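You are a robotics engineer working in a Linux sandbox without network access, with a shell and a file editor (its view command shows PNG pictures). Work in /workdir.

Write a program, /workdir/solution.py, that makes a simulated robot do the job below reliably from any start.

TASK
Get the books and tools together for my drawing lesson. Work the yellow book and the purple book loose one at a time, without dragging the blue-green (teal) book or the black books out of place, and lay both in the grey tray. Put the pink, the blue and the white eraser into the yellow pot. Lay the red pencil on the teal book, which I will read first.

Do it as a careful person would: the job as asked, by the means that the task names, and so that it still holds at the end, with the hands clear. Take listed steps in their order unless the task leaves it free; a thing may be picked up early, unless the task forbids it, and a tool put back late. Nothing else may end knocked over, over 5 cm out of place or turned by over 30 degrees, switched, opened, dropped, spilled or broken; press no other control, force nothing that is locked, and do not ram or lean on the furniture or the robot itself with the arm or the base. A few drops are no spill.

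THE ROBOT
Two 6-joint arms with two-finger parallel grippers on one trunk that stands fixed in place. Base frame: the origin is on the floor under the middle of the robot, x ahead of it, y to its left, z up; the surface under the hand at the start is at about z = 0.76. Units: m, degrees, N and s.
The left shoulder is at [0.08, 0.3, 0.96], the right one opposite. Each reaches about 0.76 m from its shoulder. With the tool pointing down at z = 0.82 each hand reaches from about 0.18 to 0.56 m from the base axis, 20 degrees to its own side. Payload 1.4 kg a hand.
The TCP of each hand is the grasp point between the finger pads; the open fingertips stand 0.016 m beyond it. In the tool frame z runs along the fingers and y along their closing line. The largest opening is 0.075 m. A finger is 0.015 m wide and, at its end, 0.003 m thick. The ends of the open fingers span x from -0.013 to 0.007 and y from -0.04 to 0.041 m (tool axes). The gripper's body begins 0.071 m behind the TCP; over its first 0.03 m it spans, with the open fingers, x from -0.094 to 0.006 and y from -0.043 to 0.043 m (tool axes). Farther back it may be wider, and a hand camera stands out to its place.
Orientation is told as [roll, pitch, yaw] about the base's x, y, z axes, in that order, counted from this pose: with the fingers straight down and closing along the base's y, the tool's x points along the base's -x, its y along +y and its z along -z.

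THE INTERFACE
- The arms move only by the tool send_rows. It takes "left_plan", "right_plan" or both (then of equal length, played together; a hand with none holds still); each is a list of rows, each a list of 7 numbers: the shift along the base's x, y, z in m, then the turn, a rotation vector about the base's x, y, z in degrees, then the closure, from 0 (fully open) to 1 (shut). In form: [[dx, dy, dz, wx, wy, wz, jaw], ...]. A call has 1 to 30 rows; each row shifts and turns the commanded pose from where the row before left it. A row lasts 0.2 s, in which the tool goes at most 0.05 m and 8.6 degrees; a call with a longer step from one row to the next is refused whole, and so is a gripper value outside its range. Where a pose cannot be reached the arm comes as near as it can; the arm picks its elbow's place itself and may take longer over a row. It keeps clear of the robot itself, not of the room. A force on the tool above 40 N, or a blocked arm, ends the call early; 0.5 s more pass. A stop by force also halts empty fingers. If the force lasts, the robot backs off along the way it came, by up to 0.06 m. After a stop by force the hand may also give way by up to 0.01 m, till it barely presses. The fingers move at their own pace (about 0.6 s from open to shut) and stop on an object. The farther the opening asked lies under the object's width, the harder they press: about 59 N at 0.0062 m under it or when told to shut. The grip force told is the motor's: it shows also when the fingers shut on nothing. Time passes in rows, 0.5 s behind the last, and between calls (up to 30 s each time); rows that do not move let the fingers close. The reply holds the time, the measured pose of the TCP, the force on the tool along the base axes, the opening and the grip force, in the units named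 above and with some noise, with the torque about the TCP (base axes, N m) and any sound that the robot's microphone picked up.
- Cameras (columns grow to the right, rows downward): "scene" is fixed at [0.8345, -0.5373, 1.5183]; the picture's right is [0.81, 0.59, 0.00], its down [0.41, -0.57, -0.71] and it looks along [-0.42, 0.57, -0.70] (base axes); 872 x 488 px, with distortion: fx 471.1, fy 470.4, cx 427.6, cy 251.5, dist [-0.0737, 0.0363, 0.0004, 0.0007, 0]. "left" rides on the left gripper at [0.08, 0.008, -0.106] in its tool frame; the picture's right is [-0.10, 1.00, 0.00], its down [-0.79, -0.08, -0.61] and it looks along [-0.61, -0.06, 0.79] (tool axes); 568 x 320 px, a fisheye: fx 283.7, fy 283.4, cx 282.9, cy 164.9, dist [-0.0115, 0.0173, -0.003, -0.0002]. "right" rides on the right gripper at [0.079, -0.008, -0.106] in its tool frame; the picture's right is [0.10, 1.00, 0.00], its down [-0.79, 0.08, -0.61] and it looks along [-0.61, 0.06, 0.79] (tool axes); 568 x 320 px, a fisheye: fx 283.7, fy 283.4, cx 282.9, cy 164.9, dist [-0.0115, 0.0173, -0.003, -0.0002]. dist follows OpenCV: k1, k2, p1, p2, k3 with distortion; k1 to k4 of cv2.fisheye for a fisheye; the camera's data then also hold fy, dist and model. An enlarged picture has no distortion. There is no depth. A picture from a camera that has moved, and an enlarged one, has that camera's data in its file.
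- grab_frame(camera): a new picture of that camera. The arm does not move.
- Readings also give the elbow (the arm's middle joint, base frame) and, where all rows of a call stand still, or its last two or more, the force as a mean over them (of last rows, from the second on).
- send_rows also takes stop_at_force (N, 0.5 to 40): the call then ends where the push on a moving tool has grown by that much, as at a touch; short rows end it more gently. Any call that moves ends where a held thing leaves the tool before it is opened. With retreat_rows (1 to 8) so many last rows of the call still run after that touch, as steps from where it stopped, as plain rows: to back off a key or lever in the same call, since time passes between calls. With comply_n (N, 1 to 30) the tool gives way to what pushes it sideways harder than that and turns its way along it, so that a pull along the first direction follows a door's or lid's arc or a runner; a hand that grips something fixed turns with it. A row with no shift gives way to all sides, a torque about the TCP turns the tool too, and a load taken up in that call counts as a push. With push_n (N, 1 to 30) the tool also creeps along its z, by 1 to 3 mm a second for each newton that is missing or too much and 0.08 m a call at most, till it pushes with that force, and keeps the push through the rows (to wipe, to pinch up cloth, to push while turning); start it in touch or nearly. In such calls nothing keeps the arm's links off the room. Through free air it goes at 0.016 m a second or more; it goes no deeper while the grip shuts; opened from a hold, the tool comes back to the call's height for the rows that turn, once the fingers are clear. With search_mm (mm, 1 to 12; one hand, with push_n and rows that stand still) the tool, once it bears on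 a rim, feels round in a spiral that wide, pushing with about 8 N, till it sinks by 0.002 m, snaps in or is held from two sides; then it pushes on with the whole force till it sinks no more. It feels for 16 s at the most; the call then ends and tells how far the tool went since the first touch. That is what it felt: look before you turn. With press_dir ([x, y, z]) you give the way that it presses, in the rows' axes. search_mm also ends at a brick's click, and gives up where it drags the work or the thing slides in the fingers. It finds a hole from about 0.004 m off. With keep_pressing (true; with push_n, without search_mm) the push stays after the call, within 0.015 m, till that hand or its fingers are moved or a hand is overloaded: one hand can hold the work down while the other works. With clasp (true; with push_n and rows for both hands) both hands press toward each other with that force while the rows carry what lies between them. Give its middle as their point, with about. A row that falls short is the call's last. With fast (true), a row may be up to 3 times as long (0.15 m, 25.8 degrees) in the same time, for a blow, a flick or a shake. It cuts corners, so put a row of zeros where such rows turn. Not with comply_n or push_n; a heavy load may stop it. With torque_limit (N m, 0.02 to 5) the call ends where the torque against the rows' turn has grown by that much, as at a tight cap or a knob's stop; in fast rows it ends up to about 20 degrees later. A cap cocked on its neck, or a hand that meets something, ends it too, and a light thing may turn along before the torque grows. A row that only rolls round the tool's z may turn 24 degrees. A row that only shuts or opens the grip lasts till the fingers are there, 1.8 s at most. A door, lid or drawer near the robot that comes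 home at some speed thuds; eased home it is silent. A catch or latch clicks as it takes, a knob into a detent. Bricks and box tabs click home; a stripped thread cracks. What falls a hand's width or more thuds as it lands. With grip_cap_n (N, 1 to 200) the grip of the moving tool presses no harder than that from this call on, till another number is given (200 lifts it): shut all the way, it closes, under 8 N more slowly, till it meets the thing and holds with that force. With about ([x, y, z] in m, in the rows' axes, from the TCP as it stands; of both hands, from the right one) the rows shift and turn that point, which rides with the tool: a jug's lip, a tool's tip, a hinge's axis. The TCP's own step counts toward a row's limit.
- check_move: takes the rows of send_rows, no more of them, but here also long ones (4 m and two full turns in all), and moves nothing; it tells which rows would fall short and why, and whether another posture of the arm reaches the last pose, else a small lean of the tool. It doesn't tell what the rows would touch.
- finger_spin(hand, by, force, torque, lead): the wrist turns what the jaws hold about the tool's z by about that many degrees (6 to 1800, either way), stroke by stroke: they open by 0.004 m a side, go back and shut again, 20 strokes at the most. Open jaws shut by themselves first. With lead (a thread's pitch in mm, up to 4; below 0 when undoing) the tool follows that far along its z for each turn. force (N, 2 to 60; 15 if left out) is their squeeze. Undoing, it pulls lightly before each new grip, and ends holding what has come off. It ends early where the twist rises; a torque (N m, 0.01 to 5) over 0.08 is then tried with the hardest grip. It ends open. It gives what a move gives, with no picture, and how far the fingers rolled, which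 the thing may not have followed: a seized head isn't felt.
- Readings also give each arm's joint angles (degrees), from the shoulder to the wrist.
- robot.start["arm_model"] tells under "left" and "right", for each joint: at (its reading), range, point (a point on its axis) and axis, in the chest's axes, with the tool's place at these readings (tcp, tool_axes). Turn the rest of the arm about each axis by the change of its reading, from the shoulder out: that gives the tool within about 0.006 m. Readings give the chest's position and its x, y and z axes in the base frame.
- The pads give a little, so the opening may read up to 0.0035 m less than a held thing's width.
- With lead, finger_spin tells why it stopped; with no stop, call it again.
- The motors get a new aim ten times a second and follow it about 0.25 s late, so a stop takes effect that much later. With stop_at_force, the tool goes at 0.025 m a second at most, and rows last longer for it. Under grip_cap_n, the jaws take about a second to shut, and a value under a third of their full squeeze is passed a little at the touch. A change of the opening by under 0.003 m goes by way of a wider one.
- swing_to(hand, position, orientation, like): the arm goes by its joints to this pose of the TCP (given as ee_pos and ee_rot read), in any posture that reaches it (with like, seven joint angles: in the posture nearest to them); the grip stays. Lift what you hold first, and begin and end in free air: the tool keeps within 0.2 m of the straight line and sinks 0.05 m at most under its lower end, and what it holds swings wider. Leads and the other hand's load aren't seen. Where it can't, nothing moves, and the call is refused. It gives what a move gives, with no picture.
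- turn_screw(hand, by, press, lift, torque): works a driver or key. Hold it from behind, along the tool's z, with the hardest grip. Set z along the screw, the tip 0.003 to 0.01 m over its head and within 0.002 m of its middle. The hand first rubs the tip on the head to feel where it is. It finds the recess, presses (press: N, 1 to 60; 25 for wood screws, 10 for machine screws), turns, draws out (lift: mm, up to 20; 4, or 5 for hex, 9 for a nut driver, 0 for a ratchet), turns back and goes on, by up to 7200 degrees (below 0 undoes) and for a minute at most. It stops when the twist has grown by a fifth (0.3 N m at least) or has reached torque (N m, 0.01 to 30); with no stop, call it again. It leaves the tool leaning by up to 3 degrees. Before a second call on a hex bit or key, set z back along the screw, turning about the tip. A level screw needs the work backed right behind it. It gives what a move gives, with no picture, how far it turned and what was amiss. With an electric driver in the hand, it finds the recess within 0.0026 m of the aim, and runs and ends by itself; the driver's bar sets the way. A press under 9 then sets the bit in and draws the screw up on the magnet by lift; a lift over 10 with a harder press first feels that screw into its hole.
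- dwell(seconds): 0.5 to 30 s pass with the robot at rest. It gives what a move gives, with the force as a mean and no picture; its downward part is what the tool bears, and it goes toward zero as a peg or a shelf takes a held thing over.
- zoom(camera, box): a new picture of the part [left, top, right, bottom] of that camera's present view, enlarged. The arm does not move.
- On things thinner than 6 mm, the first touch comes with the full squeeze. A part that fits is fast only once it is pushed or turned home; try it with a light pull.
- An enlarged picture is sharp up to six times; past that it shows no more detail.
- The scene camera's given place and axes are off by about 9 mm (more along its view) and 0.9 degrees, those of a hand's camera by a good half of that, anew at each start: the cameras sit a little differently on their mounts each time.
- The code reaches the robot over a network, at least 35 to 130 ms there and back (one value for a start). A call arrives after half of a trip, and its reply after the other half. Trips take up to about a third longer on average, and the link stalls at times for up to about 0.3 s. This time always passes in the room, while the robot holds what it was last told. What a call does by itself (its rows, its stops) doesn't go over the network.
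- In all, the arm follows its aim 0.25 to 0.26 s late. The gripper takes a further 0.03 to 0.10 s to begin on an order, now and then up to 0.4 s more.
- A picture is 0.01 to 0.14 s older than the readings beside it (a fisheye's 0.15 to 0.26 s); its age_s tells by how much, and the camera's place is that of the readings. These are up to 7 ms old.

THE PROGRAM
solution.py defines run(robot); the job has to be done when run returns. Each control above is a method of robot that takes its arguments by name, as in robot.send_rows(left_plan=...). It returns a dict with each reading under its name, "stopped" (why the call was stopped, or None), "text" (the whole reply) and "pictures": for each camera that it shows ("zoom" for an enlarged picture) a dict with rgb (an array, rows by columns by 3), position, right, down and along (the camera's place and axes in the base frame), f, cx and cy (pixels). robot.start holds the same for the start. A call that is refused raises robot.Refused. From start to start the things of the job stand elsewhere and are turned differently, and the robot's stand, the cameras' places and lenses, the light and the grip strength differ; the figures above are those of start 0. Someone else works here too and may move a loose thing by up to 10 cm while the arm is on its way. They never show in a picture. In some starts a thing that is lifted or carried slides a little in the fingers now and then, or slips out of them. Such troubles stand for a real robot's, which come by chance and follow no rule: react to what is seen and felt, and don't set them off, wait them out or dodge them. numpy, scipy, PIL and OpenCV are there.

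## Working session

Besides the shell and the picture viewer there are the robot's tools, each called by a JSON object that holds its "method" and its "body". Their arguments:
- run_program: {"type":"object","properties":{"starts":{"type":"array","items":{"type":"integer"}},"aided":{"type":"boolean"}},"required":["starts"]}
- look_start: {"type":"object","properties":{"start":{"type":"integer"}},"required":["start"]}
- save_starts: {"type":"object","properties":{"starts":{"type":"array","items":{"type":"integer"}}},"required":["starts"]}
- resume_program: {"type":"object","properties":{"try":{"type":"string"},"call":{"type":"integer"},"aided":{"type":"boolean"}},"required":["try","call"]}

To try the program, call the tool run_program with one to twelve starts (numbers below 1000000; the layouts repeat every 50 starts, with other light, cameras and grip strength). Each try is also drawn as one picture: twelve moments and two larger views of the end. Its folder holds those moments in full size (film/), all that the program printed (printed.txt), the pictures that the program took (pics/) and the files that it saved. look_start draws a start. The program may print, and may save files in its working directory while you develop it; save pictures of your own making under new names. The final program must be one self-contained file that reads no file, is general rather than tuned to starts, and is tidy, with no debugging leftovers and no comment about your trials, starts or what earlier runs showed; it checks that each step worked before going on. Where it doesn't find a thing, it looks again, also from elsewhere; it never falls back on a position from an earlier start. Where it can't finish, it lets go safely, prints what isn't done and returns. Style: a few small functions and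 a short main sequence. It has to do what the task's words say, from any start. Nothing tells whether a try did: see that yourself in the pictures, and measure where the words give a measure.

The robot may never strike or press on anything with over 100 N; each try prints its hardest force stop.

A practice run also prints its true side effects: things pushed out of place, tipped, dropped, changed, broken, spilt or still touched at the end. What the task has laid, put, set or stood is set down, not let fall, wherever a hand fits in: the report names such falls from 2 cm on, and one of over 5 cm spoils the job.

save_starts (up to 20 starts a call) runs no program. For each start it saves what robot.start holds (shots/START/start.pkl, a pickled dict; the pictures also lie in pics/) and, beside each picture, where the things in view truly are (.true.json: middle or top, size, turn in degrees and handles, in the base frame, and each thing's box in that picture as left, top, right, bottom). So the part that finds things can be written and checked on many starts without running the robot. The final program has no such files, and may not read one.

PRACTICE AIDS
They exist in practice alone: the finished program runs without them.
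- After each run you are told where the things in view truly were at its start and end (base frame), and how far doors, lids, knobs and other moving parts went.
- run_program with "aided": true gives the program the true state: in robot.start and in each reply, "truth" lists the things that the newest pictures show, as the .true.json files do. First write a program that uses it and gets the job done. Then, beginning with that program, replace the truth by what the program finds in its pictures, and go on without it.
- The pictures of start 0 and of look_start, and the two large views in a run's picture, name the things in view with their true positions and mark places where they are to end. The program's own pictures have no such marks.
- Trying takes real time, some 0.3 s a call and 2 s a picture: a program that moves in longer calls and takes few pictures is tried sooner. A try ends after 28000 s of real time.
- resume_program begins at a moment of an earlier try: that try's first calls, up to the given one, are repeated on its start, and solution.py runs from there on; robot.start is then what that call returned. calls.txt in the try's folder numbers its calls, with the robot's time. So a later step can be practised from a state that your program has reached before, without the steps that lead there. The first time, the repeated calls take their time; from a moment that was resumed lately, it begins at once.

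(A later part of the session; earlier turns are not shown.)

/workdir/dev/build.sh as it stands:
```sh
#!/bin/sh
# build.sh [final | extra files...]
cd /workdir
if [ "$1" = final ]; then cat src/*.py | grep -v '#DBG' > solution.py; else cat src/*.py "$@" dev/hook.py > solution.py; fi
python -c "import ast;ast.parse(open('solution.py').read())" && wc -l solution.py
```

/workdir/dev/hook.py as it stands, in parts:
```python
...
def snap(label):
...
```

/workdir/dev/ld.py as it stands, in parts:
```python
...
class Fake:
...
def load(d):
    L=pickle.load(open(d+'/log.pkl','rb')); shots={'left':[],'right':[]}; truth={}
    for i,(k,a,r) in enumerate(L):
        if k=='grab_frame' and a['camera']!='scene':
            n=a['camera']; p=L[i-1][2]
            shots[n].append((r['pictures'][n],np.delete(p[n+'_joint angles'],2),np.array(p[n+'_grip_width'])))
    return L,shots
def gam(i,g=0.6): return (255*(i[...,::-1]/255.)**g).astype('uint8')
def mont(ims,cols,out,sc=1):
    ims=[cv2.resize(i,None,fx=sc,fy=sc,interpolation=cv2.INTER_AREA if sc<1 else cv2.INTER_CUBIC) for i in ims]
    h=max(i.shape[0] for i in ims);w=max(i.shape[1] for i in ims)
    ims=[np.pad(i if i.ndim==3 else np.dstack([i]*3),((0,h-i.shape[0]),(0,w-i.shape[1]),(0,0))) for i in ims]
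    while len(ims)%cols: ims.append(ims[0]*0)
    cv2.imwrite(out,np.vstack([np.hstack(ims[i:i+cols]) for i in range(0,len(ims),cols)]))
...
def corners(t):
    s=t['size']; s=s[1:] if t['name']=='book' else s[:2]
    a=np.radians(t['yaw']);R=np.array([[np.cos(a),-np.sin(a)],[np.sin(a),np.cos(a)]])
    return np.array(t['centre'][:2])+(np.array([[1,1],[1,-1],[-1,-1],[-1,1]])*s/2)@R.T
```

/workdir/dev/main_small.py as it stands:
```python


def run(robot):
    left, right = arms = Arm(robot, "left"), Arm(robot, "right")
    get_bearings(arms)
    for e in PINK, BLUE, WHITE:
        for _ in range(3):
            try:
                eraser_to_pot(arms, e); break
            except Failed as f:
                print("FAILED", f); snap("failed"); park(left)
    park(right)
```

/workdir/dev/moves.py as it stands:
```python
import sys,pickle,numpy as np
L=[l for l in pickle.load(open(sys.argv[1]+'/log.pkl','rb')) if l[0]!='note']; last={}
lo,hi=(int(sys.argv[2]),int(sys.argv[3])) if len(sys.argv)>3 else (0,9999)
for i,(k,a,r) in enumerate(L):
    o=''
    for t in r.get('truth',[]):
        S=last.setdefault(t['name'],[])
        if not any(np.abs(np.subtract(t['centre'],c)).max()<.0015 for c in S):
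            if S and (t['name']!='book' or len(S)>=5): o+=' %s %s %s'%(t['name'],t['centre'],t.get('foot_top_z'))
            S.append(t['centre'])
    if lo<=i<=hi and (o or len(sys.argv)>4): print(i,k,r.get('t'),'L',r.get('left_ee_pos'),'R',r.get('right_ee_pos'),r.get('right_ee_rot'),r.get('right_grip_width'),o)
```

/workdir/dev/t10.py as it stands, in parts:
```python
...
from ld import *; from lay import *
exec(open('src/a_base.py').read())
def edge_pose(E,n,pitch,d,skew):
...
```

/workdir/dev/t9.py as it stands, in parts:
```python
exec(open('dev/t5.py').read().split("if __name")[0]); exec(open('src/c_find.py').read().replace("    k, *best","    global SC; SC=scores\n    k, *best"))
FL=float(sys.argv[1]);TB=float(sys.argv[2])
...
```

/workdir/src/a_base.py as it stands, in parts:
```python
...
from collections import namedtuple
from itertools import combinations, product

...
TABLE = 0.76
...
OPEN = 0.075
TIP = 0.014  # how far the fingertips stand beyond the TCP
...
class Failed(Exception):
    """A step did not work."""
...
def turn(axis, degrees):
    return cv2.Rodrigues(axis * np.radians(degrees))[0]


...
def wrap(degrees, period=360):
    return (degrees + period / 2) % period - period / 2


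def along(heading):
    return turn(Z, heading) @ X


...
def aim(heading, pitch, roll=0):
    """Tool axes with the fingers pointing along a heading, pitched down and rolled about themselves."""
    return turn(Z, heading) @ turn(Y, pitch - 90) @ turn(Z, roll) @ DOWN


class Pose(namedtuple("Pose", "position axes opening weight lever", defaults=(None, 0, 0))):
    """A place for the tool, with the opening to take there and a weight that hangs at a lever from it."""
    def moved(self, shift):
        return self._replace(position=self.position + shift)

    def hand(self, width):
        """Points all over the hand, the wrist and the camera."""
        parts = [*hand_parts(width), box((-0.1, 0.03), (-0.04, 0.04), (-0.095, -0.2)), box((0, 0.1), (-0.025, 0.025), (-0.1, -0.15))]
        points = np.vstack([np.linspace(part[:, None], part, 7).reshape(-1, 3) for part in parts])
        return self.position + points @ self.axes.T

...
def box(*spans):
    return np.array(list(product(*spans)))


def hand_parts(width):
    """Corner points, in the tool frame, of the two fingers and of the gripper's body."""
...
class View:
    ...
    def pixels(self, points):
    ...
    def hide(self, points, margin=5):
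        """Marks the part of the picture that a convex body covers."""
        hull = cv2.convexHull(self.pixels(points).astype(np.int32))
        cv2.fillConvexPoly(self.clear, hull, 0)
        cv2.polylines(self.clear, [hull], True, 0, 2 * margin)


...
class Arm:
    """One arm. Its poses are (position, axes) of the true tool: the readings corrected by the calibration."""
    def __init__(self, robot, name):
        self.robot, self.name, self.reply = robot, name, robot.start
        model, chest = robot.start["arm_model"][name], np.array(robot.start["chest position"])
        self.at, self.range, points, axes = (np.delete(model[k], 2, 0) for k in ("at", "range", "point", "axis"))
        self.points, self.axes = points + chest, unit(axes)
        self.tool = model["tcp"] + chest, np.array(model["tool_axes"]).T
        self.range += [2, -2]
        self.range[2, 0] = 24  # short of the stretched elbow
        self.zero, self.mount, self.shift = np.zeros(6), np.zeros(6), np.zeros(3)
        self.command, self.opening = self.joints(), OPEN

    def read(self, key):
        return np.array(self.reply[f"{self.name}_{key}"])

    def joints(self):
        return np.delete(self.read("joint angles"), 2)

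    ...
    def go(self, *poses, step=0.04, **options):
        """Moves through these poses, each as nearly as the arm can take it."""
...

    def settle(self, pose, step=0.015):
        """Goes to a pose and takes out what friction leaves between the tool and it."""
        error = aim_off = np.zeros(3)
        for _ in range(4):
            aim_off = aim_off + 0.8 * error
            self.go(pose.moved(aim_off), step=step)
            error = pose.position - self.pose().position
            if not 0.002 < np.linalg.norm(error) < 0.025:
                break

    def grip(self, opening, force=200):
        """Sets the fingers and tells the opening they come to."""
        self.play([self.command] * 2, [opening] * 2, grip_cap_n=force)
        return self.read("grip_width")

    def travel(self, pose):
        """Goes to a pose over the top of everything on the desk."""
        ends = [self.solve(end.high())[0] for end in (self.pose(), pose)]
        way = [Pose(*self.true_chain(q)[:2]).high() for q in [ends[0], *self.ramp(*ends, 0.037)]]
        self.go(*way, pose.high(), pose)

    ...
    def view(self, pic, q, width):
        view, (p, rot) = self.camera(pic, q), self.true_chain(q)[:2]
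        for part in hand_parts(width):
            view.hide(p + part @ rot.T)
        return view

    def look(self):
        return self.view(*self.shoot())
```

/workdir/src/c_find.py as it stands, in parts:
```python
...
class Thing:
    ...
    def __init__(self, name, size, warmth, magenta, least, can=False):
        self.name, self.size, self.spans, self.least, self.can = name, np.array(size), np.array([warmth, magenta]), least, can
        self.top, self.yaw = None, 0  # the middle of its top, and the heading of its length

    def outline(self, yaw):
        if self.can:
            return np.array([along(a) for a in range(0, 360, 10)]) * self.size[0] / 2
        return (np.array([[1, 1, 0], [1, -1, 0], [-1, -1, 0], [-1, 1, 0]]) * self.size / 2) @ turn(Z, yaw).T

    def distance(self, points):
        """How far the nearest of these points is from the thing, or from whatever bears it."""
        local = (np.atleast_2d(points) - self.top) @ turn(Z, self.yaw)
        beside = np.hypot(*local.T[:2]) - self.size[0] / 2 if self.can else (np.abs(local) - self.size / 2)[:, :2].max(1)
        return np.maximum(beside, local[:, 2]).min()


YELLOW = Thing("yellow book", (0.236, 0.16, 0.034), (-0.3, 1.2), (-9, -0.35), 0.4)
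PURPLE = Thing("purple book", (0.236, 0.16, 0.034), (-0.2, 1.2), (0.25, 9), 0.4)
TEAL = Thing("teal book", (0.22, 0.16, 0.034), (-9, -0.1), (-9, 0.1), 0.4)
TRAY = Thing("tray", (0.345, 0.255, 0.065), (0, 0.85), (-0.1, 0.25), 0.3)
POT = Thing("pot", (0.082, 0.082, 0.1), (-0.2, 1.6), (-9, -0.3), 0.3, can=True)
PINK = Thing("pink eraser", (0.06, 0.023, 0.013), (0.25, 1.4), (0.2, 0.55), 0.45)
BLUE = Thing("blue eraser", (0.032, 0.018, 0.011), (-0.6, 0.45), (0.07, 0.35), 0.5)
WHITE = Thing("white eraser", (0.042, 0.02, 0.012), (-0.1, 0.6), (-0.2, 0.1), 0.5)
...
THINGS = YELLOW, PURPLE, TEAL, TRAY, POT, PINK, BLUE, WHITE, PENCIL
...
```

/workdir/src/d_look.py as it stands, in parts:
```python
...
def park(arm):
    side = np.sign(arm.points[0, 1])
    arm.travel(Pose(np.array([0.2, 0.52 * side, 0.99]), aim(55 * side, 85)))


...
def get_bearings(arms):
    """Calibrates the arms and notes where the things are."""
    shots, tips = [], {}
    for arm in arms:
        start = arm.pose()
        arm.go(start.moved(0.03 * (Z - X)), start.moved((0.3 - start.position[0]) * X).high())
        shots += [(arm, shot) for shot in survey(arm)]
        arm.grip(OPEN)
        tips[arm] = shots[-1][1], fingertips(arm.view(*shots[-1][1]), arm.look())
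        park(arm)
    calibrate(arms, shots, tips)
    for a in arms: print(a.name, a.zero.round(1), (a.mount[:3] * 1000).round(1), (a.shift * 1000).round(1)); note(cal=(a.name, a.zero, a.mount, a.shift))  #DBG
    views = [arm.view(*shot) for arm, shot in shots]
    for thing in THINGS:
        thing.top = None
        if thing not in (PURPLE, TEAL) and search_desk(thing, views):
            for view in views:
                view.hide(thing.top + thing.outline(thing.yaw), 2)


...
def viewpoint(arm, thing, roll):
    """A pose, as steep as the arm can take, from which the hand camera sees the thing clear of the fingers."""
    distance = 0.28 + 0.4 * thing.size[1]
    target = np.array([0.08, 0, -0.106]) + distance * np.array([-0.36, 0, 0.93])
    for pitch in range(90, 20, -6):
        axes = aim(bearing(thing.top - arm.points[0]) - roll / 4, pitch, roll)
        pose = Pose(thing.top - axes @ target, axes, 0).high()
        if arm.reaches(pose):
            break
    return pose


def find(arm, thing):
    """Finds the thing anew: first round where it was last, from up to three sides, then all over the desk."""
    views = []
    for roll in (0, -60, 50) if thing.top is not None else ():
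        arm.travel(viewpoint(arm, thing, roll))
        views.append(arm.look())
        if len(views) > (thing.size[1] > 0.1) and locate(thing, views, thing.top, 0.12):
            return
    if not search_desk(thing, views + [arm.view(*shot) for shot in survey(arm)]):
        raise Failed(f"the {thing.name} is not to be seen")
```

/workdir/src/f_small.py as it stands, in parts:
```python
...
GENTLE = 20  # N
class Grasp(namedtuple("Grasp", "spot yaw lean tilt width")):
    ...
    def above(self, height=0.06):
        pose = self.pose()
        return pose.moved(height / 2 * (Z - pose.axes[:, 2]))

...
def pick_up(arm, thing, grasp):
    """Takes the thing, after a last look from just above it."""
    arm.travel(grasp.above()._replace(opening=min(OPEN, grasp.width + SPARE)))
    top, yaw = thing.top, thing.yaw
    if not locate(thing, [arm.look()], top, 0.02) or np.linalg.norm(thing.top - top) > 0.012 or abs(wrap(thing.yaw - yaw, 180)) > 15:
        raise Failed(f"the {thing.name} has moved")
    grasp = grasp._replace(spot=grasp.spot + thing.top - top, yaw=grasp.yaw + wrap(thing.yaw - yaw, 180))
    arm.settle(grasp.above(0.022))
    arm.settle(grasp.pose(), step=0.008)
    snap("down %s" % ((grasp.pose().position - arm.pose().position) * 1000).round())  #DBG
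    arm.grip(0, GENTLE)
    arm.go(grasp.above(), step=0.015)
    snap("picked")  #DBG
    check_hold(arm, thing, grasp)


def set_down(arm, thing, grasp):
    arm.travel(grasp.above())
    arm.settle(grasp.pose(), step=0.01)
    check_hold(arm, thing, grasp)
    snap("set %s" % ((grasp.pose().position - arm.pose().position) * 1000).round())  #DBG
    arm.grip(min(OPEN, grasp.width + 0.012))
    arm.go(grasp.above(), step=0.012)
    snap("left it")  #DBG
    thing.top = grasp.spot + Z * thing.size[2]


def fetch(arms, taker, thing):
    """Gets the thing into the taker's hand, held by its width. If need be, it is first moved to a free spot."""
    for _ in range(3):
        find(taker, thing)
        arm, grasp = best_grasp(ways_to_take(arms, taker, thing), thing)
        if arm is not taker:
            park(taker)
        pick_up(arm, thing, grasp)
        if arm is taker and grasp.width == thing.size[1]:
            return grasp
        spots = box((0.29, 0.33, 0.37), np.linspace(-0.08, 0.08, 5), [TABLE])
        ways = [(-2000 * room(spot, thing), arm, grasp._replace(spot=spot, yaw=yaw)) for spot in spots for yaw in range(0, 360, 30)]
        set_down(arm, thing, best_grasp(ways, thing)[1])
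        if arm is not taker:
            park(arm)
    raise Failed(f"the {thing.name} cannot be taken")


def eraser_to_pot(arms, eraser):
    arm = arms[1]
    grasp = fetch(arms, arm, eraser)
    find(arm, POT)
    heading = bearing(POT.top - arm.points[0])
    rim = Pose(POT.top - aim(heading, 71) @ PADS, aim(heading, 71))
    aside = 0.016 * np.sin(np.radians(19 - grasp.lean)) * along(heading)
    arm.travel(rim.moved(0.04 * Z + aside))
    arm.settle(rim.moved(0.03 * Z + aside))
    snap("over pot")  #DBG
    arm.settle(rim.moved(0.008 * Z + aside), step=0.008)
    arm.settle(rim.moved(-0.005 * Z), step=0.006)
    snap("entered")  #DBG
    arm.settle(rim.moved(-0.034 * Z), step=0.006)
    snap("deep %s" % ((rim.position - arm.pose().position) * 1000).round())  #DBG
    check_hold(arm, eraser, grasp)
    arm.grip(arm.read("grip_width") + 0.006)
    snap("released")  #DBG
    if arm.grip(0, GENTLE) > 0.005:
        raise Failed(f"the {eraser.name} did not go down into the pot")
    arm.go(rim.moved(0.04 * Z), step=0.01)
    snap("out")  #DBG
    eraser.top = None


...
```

{"method": "run_program", "body": {"starts": [0], "aided": true}}

```text
start 0: the program ran to its end; ended at 257 s after 188 calls; force stops 0; side effects: none; picture: runs/015_start0/film.png
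truly, at the start (base frame, m): book middle [0.57, 0.272, 0.913], turned 5.0 degrees; drawing tray middle [0.62, -0.05, 0.792], turned 0.0 degrees; book middle [0.59, 0.272, 0.879], turned 5.0 degrees; big eraser middle [0.33, 0.046, 0.766], turned -16.0 degrees; pencil pot middle [0.399, -0.067, 0.81], turned 50.0 degrees; eraser middle [0.392, -0.332, 0.766], turned 15.0 degrees; small eraser middle [0.373, -0.264, 0.765], turned 102.0 degrees; two B pencil middle [0.338, 0.145, 0.764], turned 162.0 degrees; book middle [0.61, 0.28, 0.845], turned 5.0 degrees; book middle [0.63, 0.276, 0.811], turned 5.0 degrees; book middle [0.63, 0.28, 0.777], turned 5.0 degrees; soft pencil middle [0.645, -0.335, 0.764], turned 3.0 degrees; hard pencil middle [0.65, -0.3, 0.764], turned -8.0 degrees; shavings drawer middle [0.716, -0.465, 0.781], slid to 0.0 (shut 0.0, open 0.05); sharpener crank middle [0.72, -0.534, 0.819], turned to 0.0 degrees (shut 0.0, open 360.0)
truly, at the end (base frame, m): book middle [0.57, 0.272, 0.913], turned 5.0 degrees; drawing tray middle [0.62, -0.05, 0.792], turned 0.0 degrees; book middle [0.59, 0.272, 0.879], turned 5.0 degrees; big eraser middle [0.369, -0.092, 0.793], turned -150.0 degrees; pencil pot middle [0.379, -0.084, 0.81], turned 50.0 degrees; two B pencil middle [0.338, 0.145, 0.764], turned 162.0 degrees; book middle [0.61, 0.28, 0.845], turned 5.0 degrees
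truly, parts that move: shavings drawer slides from 0 (shut) to 50 (open) mm: 0 at the start, 0 to 0 on the way, 0 at the end; sharpener crank turns from 0 (shut) to 360 (open) degrees: 0 at the start, 0 to 0 on the way, 0 at the end; eraser drawer slides from 0 (shut) to 320 (open) mm: 0 at the start, 0 to 0 on the way, 0 at the end; instrument drawer slides from 0 (shut) to 320 (open) mm: 0 at the start, 0 to 0 on the way, 0 at the end; lamp head turns from -25 (shut) to 20 (open) degrees: 0 at the start, 0 to 0 on the way, 0 at the end
 0.765] [0.76, 0.771]
   [112] picked rows 5 w 0.0000 f [0.8, -0.8, -3.3]
FAILED the blue eraser is not in the fingers
   [113] failed rows 5 w 0.0000 f [0.8, -0.8, -3.3]
   [118] NOT SEEN blue eraser 0.33 [ 0.448 -0.262  0.771] 102.7 err [-4. -2.  0.]
   [121] seen blue eraser 0.89 [ 0.449 -0.261  0.771] 107.4 err [-3. -1.  0.]
   grasp right [ 0.449 -0.261  0.76 ] [287.43  -10.      0.      0.018] room 0.021
   [124] seen blue eraser 0.86 [ 0.451 -0.26   0.771] 107.4 err [-1.  0.  0.]
   [128] down [-0.  0. -0.] rows 1 w 0.0360 f [3.1, -1.4, 0.1]
   [131] picked rows 5 w 0.0173 f [-1.0, 1.5, -3.5] | blue eraser [0.449, -0.261, 0.818] [0.812, 0.824]
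   [135] seen pot 0.56 [ 0.388 -0.081  0.86 ] -7.6 err [ 5. -2.  0.]
   [138] over pot rows 1 w 0.0173 f [-1.5, -1.6, 0.6] | blue eraser [0.394, -0.078, 0.887] [0.874, 0.9]
   [143] entered rows 2 w 0.0173 f [2.4, 1.7, -0.3] | blue eraser [0.386, -0.083, 0.852] [0.839, 0.864]
   [146] deep [ 0. -1. 34.] rows 1 w 0.0173 f [2.4, 2.3, 1.5] | blue eraser [0.388, -0.082, 0.824] [0.811, 0.836]
   [148] released rows 2 w 0.0235 f [0.2, 0.2, 1.5] | blue eraser [0.401, -0.073, 0.779] [0.765, 0.794]
   [151] out rows 8 w 0.0000 f [2.1, 2.6, -1.5]
   [155] seen white eraser 0.90 [ 0.389 -0.334  0.772] 14.6 err [-3. -2.  0.]
   grasp right [ 0.389 -0.334  0.76 ] [ 14.551 -10.      0.      0.02 ] room 0.033
   [158] seen white eraser 0.93 [ 0.389 -0.331  0.772] 16.4 err [-3.  1.  0.]
   [162] down [-1. -0. -0.] rows 1 w 0.0381 f [-0.7, 0.2, 1.2]
   [165] picked rows 5 w 0.0194 f [0.2, -0.5, -1.7] | white eraser [0.39, -0.332, 0.82] [0.813, 0.826]
   [169] seen pot 0.42 [ 0.377 -0.085  0.86 ] -7.6 err [-6. -6.  0.]
   [172] over pot rows 1 w 0.0194 f [1.8, 2.2, 1.2] | white eraser [0.383, -0.082, 0.888] [0.873, 0.903]
   [176] entered rows 3 w 0.0194 f [1.3, 1.7, 0.5] | white eraser [0.378, -0.085, 0.854] [0.839, 0.869]
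   [181] deep [-2. -3. 34.] rows 1 w 0.0194 f [3.7, 3.8, 1.5] | pot [0.381, -0.08, 0.81] [0.76, 0.86] | white eraser [0.382, -0.083, 0.824] [0.808, 0.84]
   [183] released rows 2 w 0.0253 f [2.3, 2.6, 1.6] | pink eraser [0.37, -0.089, 0.794] [0.766, 0.822] | white eraser [0.394, -0.076, 0.798] [0.781, 0.815] | blue eraser [0.399, -0.074, 0.781] [0.767, 0.795]
   [186] out rows 9 w 0.0000 f [0.5, -0.1, -2.3] | pink eraser [0.369, -0.092, 0.793] [0.765, 0.821] | pot [0.379, -0.084, 0.81] [0.76, 0.86] | white eraser [0.393, -0.08, 0.796] [0.779, 0.814] | blue eraser [0.398, -0.079, 0.779] [0.765, 0.794]
cpu 23
```

```bash
cd /workdir; head -36 runs/015_start0/printed.txt | cut -c1-230; python dev/moves.py runs/015_start0 60 112 | cut -c1-240
```

```text
left [-0.4 -0.2 -0.7 -2.6 -2.1 -1.8] [-0.2  0.9 -5.7] [-10.1   2.3   0.1]
right [ 0.2 -0.1  0.2  6.2  0.5 -0.2] [-3.7  6.6  5.3] [27.2  0.6 -6.4]
   [61] seen yellow book 0.61 [0.574 0.272 0.93 ] 90.0 err [4. 0. 0.]
   [61] seen tray 0.52 [ 0.62  -0.054  0.825] 89.5 err [ 0. -4.  0.]
   [61] seen pot 0.53 [ 0.4   -0.074  0.86 ] -7.6 err [ 1. -7.  0.]
   [61] seen pink eraser 0.57 [0.33  0.043 0.773] 166.8 err [ 0. -3.  0.]
   [61] seen blue eraser 0.57 [ 0.375 -0.267  0.771] 102.7 err [ 2. -3.  0.]
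   [61] seen white eraser 0.73 [ 0.388 -0.335  0.772] 16.4 err [-4. -3.  0.]
   [61] seen red pencil 0.50 [ 0.601 -0.225  0.767] 1.3 err [ 263. -370.    0.]
   [64] seen pink eraser 0.87 [0.331 0.047 0.773] 165.5 err [1. 1. 0.]
   grasp right [0.331 0.047 0.76 ] [165.521 -10.      0.      0.023] room 0.036
   [67] seen pink eraser 0.87 [0.331 0.05  0.773] 165.5 err [1. 4. 0.]
   [72] down [-0. -1. -0.] rows 1 w 0.0406 f [-0.4, 2.0, 2.2]
   [75] picked rows 5 w 0.0224 f [-0.2, -2.5, -4.5] | pink eraser [0.321, 0.039, 0.816] [0.809, 0.823]
   [79] seen pot 0.60 [ 0.378 -0.08   0.86 ] -7.6 err [-21. -12.   0.]
   [82] over pot rows 1 w 0.0224 f [1.8, 1.5, 2.4] | pink eraser [0.384, -0.076, 0.895] [0.875, 0.916]
   [91] entered rows 2 w 0.0228 f [0.3, 0.7, 9.3] | pink eraser [0.37, -0.085, 0.858] [0.844, 0.871] | pot [0.387, -0.075, 0.819] [0.757, 0.881]
   [93] deep [-0. -0. 33.] rows 5 w 0.0224 f [-4.6, -3.7, -0.9] | pink eraser [0.378, -0.082, 0.834] [0.818, 0.849]
   [95] released rows 2 w 0.0286 f [-2.3, -1.6, 0.2] | pink eraser [0.372, -0.087, 0.793] [0.765, 0.821] | pot [0.383, -0.079, 0.81] [0.76, 0.86]
   [98] out rows 8 w 0.0000 f [0.7, -0.1, -3.0]
   [102] seen blue eraser 0.82 [ 0.37  -0.267  0.771] 102.7 err [-3. -3.  0.]
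   grasp right [ 0.37  -0.267  0.76 ] [102.655 -10.      0.      0.018] room 0.023
   [105] seen blue eraser 0.74 [ 0.372 -0.262  0.771] 102.7 err [-1.  2.  0.]
   [109] down [-1. -0.  1.] rows 1 w 0.0360 f [0.1, 2.2, 2.4] | blue eraser [0.452, -0.26, 0.765] [0.76, 0.771]
   [112] picked rows 5 w 0.0000 f [0.8, -0.8, -3.3]
FAILED the blue eraser is not in the fingers
   [113] failed rows 5 w 0.0000 f [0.8, -0.8, -3.3]
   [118] NOT SEEN blue eraser 0.33 [ 0.448 -0.262  0.771] 102.7 err [-4. -2.  0.]
   [121] seen blue eraser 0.89 [ 0.449 -0.261  0.771] 107.4 err [-3. -1.  0.]
   grasp right [ 0.449 -0.261  0.76 ] [287.43  -10.      0.      0.018] room 0.021
   [124] seen blue eraser 0.86 [ 0.451 -0.26   0.771] 107.4 err [-1.  0.  0.]
   [128] down [-0.  0. -0.] rows 1 w 0.0360 f [3.1, -1.4, 0.1]
   [131] picked rows 5 w 0.0173 f [-1.0, 1.5, -3.5] | blue eraser [0.449, -0.261, 0.818] [0.812, 0.824]
   [135] seen pot 0.56 [ 0.388 -0.081  0.86 ] -7.6 err [ 5. -2.  0.]
   [138] over pot rows 1 w 0.0173 f [-1.5, -1.6, 0.6] | blue eraser [0.394, -0.078, 0.887] [0.874, 0.9]
   [143] entered rows 2 w 0.0173 f [2.4, 1.7, -0.3] | blue eraser [0.386, -0.083, 0.852] [0.839, 0.864]
75 send_rows 120.8 L [0.2007, 0.5207, 0.9958] R [0.3072, 0.0703, 0.8401] [-5.9, 10.4, 164.3] 0.0224  big eraser [0.321, 0.039, 0.815] [0.808, 0.822]
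77 send_rows 126.3 L [0.2007, 0.5208, 0.9958] R [0.3535, -0.0851, 1.0443] [0.7, -12.7, 33.7] 0.0224  big eraser [0.358, -0.098, 1.027] [1.012, 1.041]
80 send_rows 129.4 L [0.2007, 0.5208, 0.9958] R [0.3762, -0.061, 0.9323] [0.8, -26.5, 34.2] 0.0224  big eraser [0.384, -0.076, 0.91] [0.889, 0.93]
81 send_rows 130.2 L [0.2007, 0.5208, 0.9958] R [0.3761, -0.0613, 0.921] [0.8, -26.4, 34.1] 0.0224  big eraser [0.384, -0.077, 0.899] [0.879, 0.919]
82 send_rows 131.0 L [0.2007, 0.5208, 0.9958] R [0.3764, -0.0605, 0.9178] [0.8, -26.5, 34.2] 0.0224  big eraser [0.384, -0.076, 0.895] [0.875, 0.916]
84 send_rows 132.4 L [0.2007, 0.5208, 0.9958] R [0.3769, -0.0599, 0.9022] [0.7, -26.5, 34.2] 0.0224  big eraser [0.385, -0.076, 0.88] [0.86, 0.901]
86 send_rows 134.1 L [0.2007, 0.5208, 0.9958] R [0.3791, -0.0591, 0.8986] [0.7, -27.9, 34.2] 0.0226  big eraser [0.387, -0.074, 0.877] [0.86, 0.895]
89 send_rows 136.9 L [0.2007, 0.5208, 0.9958] R [0.3798, -0.0572, 0.8952] [1.0, -31.7, 34.1] 0.0228  big eraser [0.389, -0.073, 0.873] [0.86, 0.887]
90 send_rows 138.2 L [0.2007, 0.5208, 0.9958] R [0.3758, -0.0593, 0.8879] [1.3, -33.1, 34.1] 0.0226  big eraser [0.385, -0.075, 0.866] [0.86, 0.873] pencil pot [0.396, -0.069, 0.812] [0.759, 0.866]
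91 send_rows 139.3 L [0.2007, 0.5208, 0.9958] R [0.3628, -0.0682, 0.8788] [1.6, -31.1, 34.1] 0.0228  big eraser [0.371, -0.084, 0.858] [0.845, 0.872] pencil pot [0.388, -0.074, 0.818] [0.757, 0.879]
93 send_rows 141.1 L [0.2007, 0.5209, 0.9958] R [0.3706, -0.0642, 0.8533] [0.9, -26.8, 34.4] 0.0224  big eraser [0.378, -0.082, 0.833] [0.817, 0.849]
95 send_rows 142.2 L [0.2007, 0.5208, 0.9958] R [0.3714, -0.0637, 0.8535] [0.9, -26.7, 34.4] 0.0286  big eraser [0.372, -0.087, 0.793] [0.765, 0.821] pencil pot [0.383, -0.079, 0.81] [0.76, 0.86]
106 send_rows 159.0 L [0.2006, 0.5209, 0.9958] R [0.3735, -0.2471, 0.811] [-7.6, 8.1, 100.9] 0.036  small eraser [0.451, -0.26, 0.766] [0.76, 0.771]
```

View /workdir/runs/015_start0/snaps0.png

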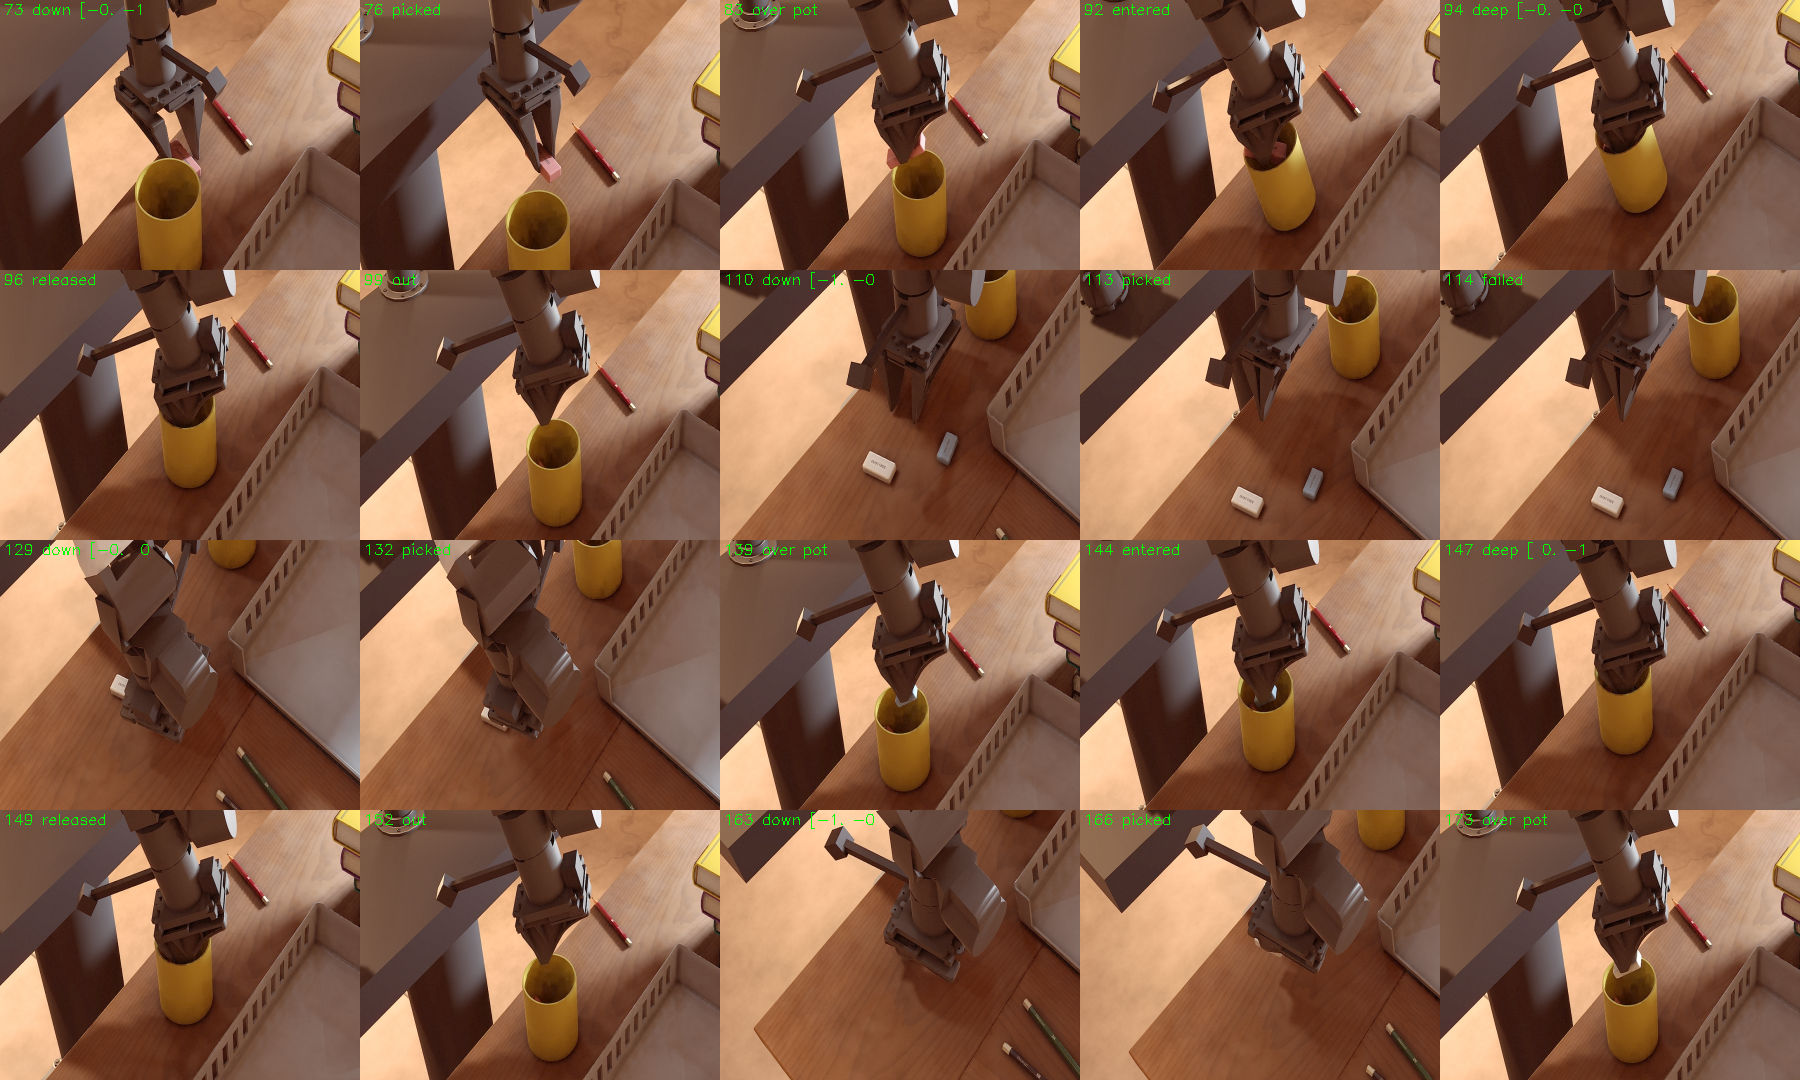

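```bash
cd /workdir && cat > dev/rl.py <<'E'
# reload a run: arms with calibration, views by call number
import glob,time,os
def seen(*a): pass
def note(**a): pass
exec(''.join(l for f in sorted(glob.glob('src/*.py')) for l in open(f) if '#DBG' not in l))
exec(open('dev/ld.py').read())
_NM = {'tray': 'drawing tray', 'pot': 'pencil pot', 'pink eraser': 'big eraser', 'blue eraser': 'small eraser', 'white eraser': 'eraser', 'red pencil': 'two B pencil'}
def reload(d):
    L=pickle.load(open(d+'/log.pkl','rb')); A={n:Arm(Fake(L[0][2]),n) for n in('left','right')}
    for k,a,r in L:
        if k=='note' and 'cal' in a: n,z,m,s=a['cal'];A[n].zero,A[n].mount,A[n].shift=z,m,s
    V={};T={};TT={};S=[];i=-1;last=None
    for k,a,r in L:
        if k=='note':
            if 'seen' in a:S.append((i,*a['seen']))
            continue
        i+=1
        for t in r.get('truth',[]):
            for kk,v in _NM.items():
                if t['name']==v:T[kk]=t
        if k=='grab_frame' and a['camera']!='scene':
            n=a['camera'];q=np.delete(last[n+'_joint angles'],2);V[i]=A[n].view(r['pictures'][n],q,np.array(last[n+'_grip_width']));TT[i]=dict(T);V[i].arm=A[n];V[i].q=q;V[i].width=last[n+'_grip_width']
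        if 'left_ee_pos' in r:last=r
    return A,V,TT,S
E
cat > /tmp/a.py <<'E'
exec(open('dev/rl.py').read())
A,V,T,S=reload('runs/015_start0');ims=[]
for i in (79,135,169,118,67,105):
    v=V[i];im=gam(v.rgb).copy();im[v.clear==0]=im[v.clear==0]*.7
    c=np.r_[T[i]['pot']['centre'][:2],.86]
    for p in v.pixels(c+POT.outline(0)): cv2.circle(im,tuple(int(x) for x in p),1,(0,255,0),-1)
    ims.append(im)
mont(ims,2,'/tmp/m.png',1.4)
E
python /tmp/a.py
```

```text
(no output)
```

View /tmp/m.png

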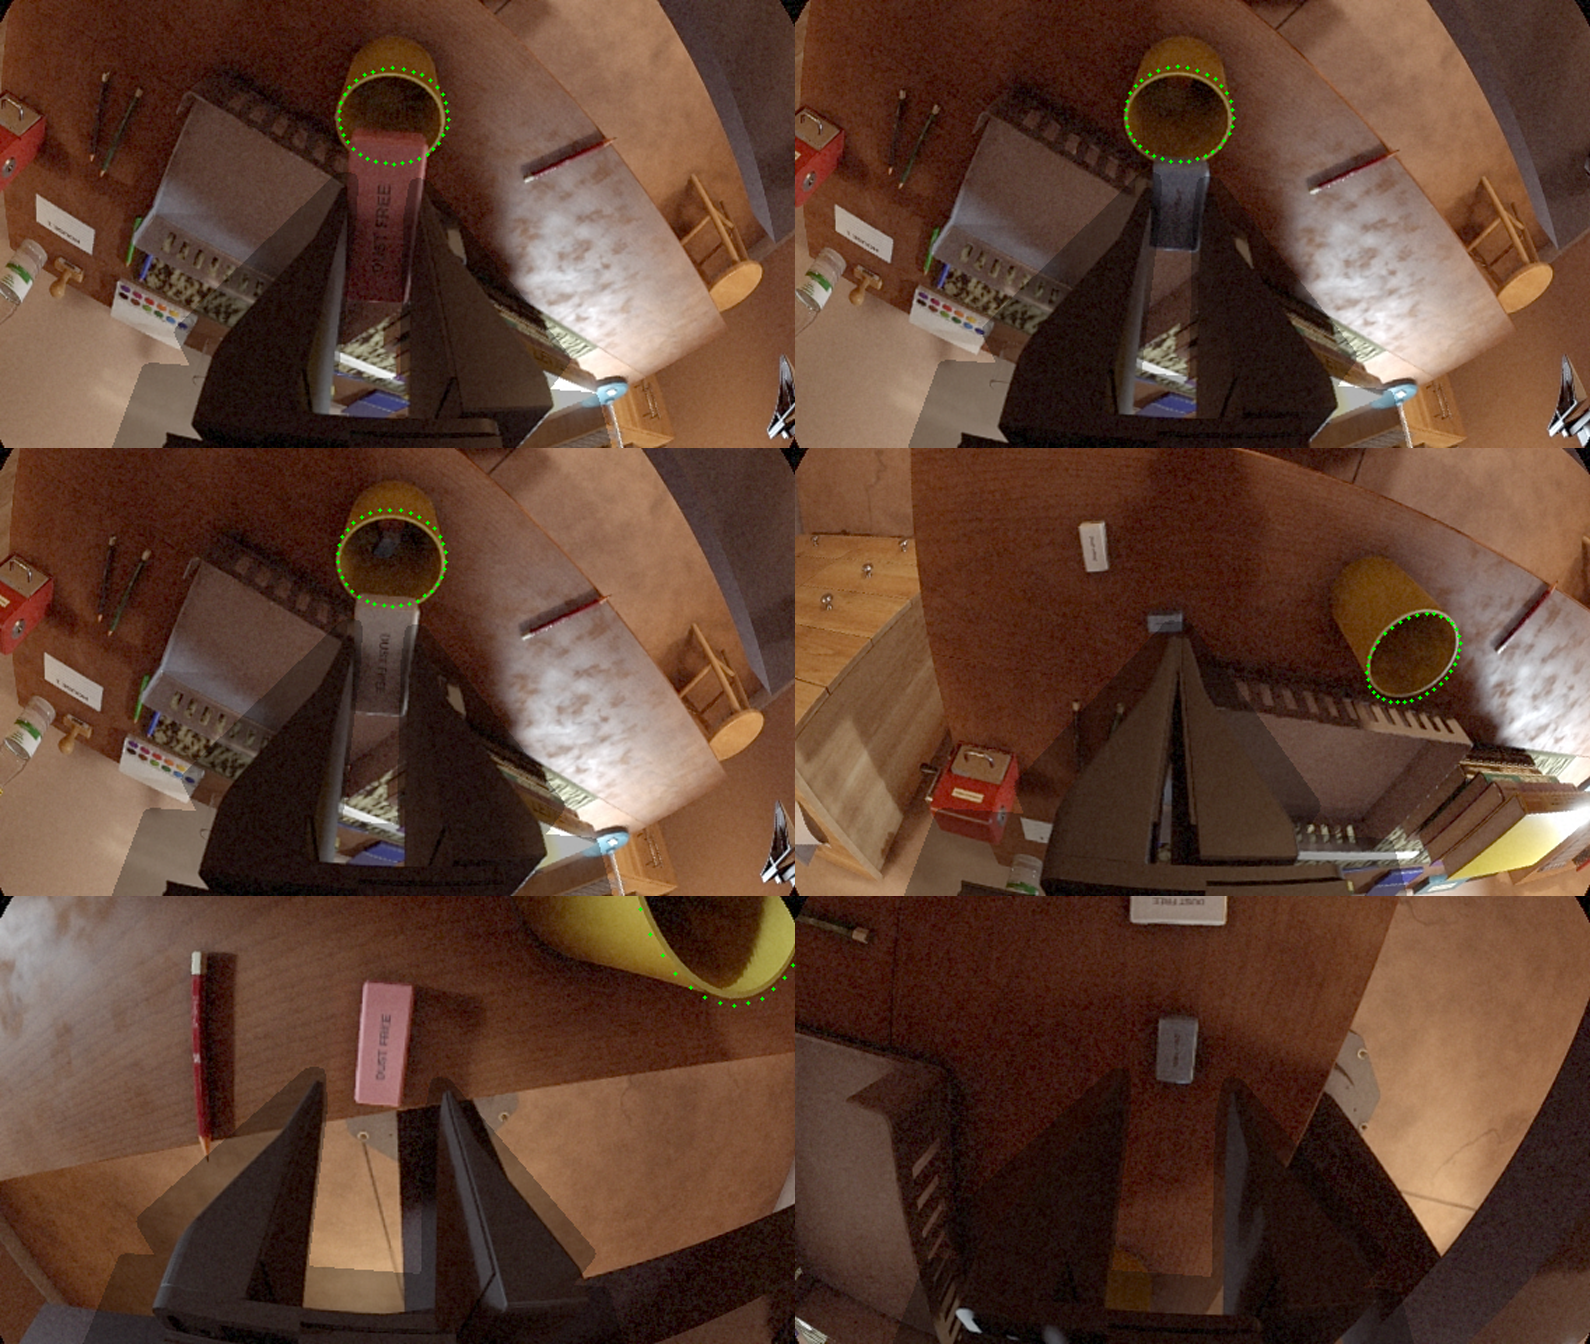

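```bash
cd /workdir && python - <<'E'
s=open('src/a_base.py').read()
a=s.index('    def settle('); b=s.index('    def grip(')
s=s[:a]+'''    def settle(self, *poses, step=0.01, within=0.012):
        """Comes to rest at each pose in turn, trimming its aim against the joints' friction."""
        trim = np.zeros(3)
        for pose in poses:
            for _ in range(3):
                self.go(pose.moved(trim), step=step)
                error = pose.position - self.pose().position
                note(settle=(error, trim))  #DBG
                if np.linalg.norm(error) < 0.002:
                    break
                trim = np.clip(trim + 0.8 * error, -0.012, 0.012)
            if np.linalg.norm(error) > within:
                raise Failed(f"something is in the way of the {self.name} hand")

'''+s[b:]
s=s.replace('''        for part in hand_parts(width):
            view.hide(p + part @ rot.T)
''','''        load = [box((-0.035, 0.031), (-width / 2, width / 2), (0, 0.022))] if self.holds() else []
        for part in hand_parts(width) + load:
            view.hide(p + part @ rot.T)
''')
s=s.replace('''    def travel(self, pose):''','''    def holds(self):
        return self.opening == 0 and self.read("grip_width") > 0.003

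    def travel(self, pose):''')
s=s.replace('''        self.command, self.opening = self.joints(), OPEN
''','''        self.command, self.opening = self.joints(), OPEN
        self.taken = None  # the small thing that it took last, and the grasp
''')
open('src/a_base.py','w').write(s)

s=open('src/d_look.py').read()
s=s.replace('''                view.hide(thing.top + thing.outline(thing.yaw), 2)''','''                view.hide(thing.corners(), 2)''')
s=s.replace("np.array([-0.36, 0, 0.93])","np.array([-0.3, 0, 0.95])")
s=s.replace("len(views) > (thing.size[1] > 0.1)","len(views) > (thing.size[1] > 0.05) + thing.can")
open('src/d_look.py','w').write(s)

s=open('src/c_find.py').read()
s=s.replace('''    def distance(self, points):''','''    def corners(self):
        rim = self.top + self.outline(self.yaw)
        return np.vstack([rim, rim - Z * self.size[2]])

    def distance(self, points):''')
open('src/c_find.py','w').write(s)

s=open('src/f_small.py').read()
s=s.replace('''    arm.settle(grasp.above(0.022))
    arm.settle(grasp.pose(), step=0.008)
''','''    arm.settle(grasp.above(0.022), grasp.pose(), within=0.007)
''')
s=s.replace('''    arm.grip(0, GENTLE)
    arm.go(grasp.above(), step=0.015)
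''','''    arm.taken = thing, grasp
    arm.grip(0, GENTLE)
    arm.go(grasp.above(), step=0.015)
''')
s=s.replace("arm.settle(grasp.pose(), step=0.01)","arm.settle(grasp.pose())")
a=s.index('    arm.settle(rim.moved(0.03 * Z + aside))'); b=s.index('    snap("deep')
s=s[:a]+'''    arm.look()  #DBG
    arm.settle(rim.moved(0.03 * Z + aside), rim.moved(0.008 * Z + aside), rim.moved(-0.005 * Z), rim.moved(-0.032 * Z), step=0.006, within=0.008)
    arm.look()  #DBG
'''+s[b:]
s=s.replace("box((0.29, 0.33, 0.37), np.linspace","box(np.add(nearest, (0.01, 0.04, 0.07)), np.linspace").replace("        spots = box(","        nearest = min(other.top[0] for other in THINGS if other.top is not None)\n        spots = box(")
open('src/f_small.py','w').write(s)
E
cat > src/e_books.py <<'E'


# ---------------------------------------------------------------- books

BOOK_WEIGHT = 9  # N
THICKNESS = 0.034
PINCH, GRASP = 0.016, 0.038  # how deep the fingers go over an edge


class Edge(namedtuple("Edge", "middle heading span skew")):
    """A book's edge: its middle, the heading and the distance to the opposite edge, and the hand's skew to that heading."""

    def hold(self, depth, pitch, slope=0, opening=None, share=0):
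        """The hand at this edge, with the book raised by it to a slope and a share of its weight in the hand."""
        frame = turn(Z, self.heading) @ turn(Y, pitch)
        axes = frame @ aim(self.skew, 0, -90)
        inward = depth * frame[:, 0] - TIP * axes[:, 2]
        edge = self.middle + Z * self.span * np.sin(np.radians(slope))
        return Pose(edge + inward, axes, opening, share * BOOK_WEIGHT, (share == 1) * self.span / 2 * frame[:, 0] - inward)


def edge_of(book, side, skew):
    """The book's long (side 1) or short (side 0) edge that faces the right arm."""
    heading = wrap(book.yaw + 90 * side - 30, 180) + 30
    return Edge(book.top - Z * THICKNESS / 2 - along(heading) * book.size[side] / 2, heading, book.size[side], skew)


def take_edge(arm, edge, depth, pitch):
    arm.travel(edge.hold(-0.04, pitch, opening=0.062))
    arm.settle(edge.hold(-0.012, pitch), edge.hold(depth, pitch), step=0.008)
    snap("at edge")  #DBG
    if not 0.029 < arm.grip(0) < 0.042:
        raise Failed("the fingers did not close on the book")


def slide_book(arm, edge, goal, depth):
    """Lifts the book a little by an edge, moves that edge to the goal and lets go."""
    take_edge(arm, edge, depth, 8)
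    arm.go(edge.hold(depth, 8, 4, share=0.45), goal.hold(depth, 8, 4, share=0.45), goal.hold(depth, 8), step=0.01)
    snap("slid")  #DBG
    arm.grip(0.062)
    arm.go(goal.hold(-0.04, 8), step=0.015)
    snap("let go")  #DBG


def work_loose(left, right, book):
    """Draws the book out over the pile, and turns it if the tray needs that. Tells the edge to carry it by."""
    turned = abs(wrap(TRAY.yaw, 180)) < 45
    for _ in range(6):
        find(left, book)
        park(left)
        spine = edge_of(book, 1, 20)
        book.origin = book.origin or spine
        out = book.origin.middle - 0.036 * along(book.origin.heading)
        left_to_pull, left_to_shift, _ = (spine.middle - out) @ turn(Z, book.origin.heading)
        if turned and spine.heading < book.origin.heading - 18 and left_to_shift < -0.008:
            return edge_of(book, 0, 5)
        if left_to_pull > 0.016:
            slide_book(right, spine, spine._replace(middle=out), PINCH)
        elif turned:
            goal = spine._replace(middle=out + [0.016, -0.024, 0], heading=book.origin.heading - 30, skew=30)
            slide_book(right, spine._replace(skew=30), goal, 0.03)
        else:
            return spine
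    raise Failed(f"the {book.name} does not come loose")


def lay_in_tray(arm, edge, floor):
    """Carries the book over, rests its far edge in the tray and lets it down along the lower finger."""
    take_edge(arm, edge, GRASP, 12)
    heading = wrap(TRAY.yaw, 90)
    bed = edge._replace(middle=np.r_[TRAY.top[:2], floor] - (edge.span / 2 - 0.025) * along(heading), heading=heading)
    slope = np.degrees(np.arcsin(0.095 / edge.span))

    def lowered(depth, pitch, height, share, shut=False):
        slope = np.degrees(np.arcsin(height / edge.span))
        gape = np.radians(pitch - slope)
        opening = min(OPEN, (THICKNESS + GRASP * np.sin(gape)) / np.cos(gape))
        pose = bed.hold(depth, pitch, slope, 0 if shut else opening, share)
        return pose.moved(pose.axes[:, 1] * np.sign(pose.axes[2, 1]) * opening / 2)

    arm.go(edge.hold(GRASP, 12, 6, share=0.25), edge.hold(GRASP, 12, 12, share=0.45), edge.hold(GRASP, 12, 12, share=1).moved(0.035 * Z),
           bed.hold(GRASP, 20, share=1).moved(Z * (edge.middle[2] + 0.05 - floor)),
           lowered(GRASP, slope, 0.095, 1, True), lowered(GRASP, slope, 0.095, 0.5, True), step=0.045)
    snap("down")  #DBG
    for stage in (GRASP, 42, 0.08, 0.5), (GRASP, 48, 0.065, 0.5), (GRASP, 52, 0.045, 0.5), (0.015, 55, 0.026, 0.4), (0, 57, 0.016, 0.2), (-0.02, 57, 0.016, 0):
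        arm.go(lowered(*stage), step=0.006)
    snap("lowered")  #DBG
    arm.go(lowered(-0.02, 57, 0.1, 0), step=0.02)
    snap("out")  #DBG


def book_to_tray(arms, book, floor):
    left, right = arms
    if book.top is None or TRAY.distance(book.top - Z) > 0:
        find(right, TRAY)
        park(right)
        lay_in_tray(right, work_loose(left, right, book), floor)
        book.top = np.r_[TRAY.top[:2], floor + THICKNESS]
    find(right, book)
    if max(TRAY.distance(corner - Z) for corner in book.corners()) > 0.01:
        raise Failed(f"the {book.name} does not lie within the tray")
E
sed -i 's/        self.top, self.yaw = None, 0  # the middle of its top, and the heading of its length/&\n        self.origin = None  # of a book: its spine as it lay on the pile/' src/c_find.py
cat > src/g_main.py <<'E'


# ---------------------------------------------------------------- the job

def let_go(arm):
    """Frees the hand without dropping anything, and takes it out of the way."""
    if arm.holds() and arm.taken:
        set_down(arm, *arm.taken)
    elif arm.holds():
        arm.grip(OPEN)
    pose = arm.pose()
    arm.go(pose.moved(-0.07 * pose.axes[:, 2] * (pose.axes[2, 2] > -0.7)), step=0.015)
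    park(arm)


def attempt(arms, step, *details):
    """Tries a step up to five times. Tells whether it worked."""
    for _ in range(5):
        try:
            step(arms, *details)
            return True
        except (Failed, arms[0].robot.Refused) as trouble:
            print("Trouble:", trouble)
            snap("trouble")  #DBG
        for arm in arms:
            with suppress(Failed, arm.robot.Refused):
                let_go(arm)
    return False


def run(robot):
    arms = Arm(robot, "left"), Arm(robot, "right")
    attempt(arms, get_bearings)
    PURPLE.top, TEAL.top = YELLOW.top - Z * THICKNESS, YELLOW.top - 2 * Z * THICKNESS
    PURPLE.yaw = TEAL.yaw = YELLOW.yaw
    attempt(arms, book_to_tray, YELLOW, TABLE + 0.004)
    attempt(arms, book_to_tray, PURPLE, TABLE + 0.038)
    park(arms[1])
    find(arms[0], TEAL)
    park(arms[0])
    for eraser in PINK, BLUE, WHITE:
        attempt(arms, eraser_to_pot, eraser)
    park(arms[1])
    attempt(arms, pencil_to_book)
    park(arms[0])
E
sed -i 's/^from itertools import/from contextlib import suppress\nfrom itertools import/' src/a_base.py; dev/build.sh
```

```text
845 solution.py
```

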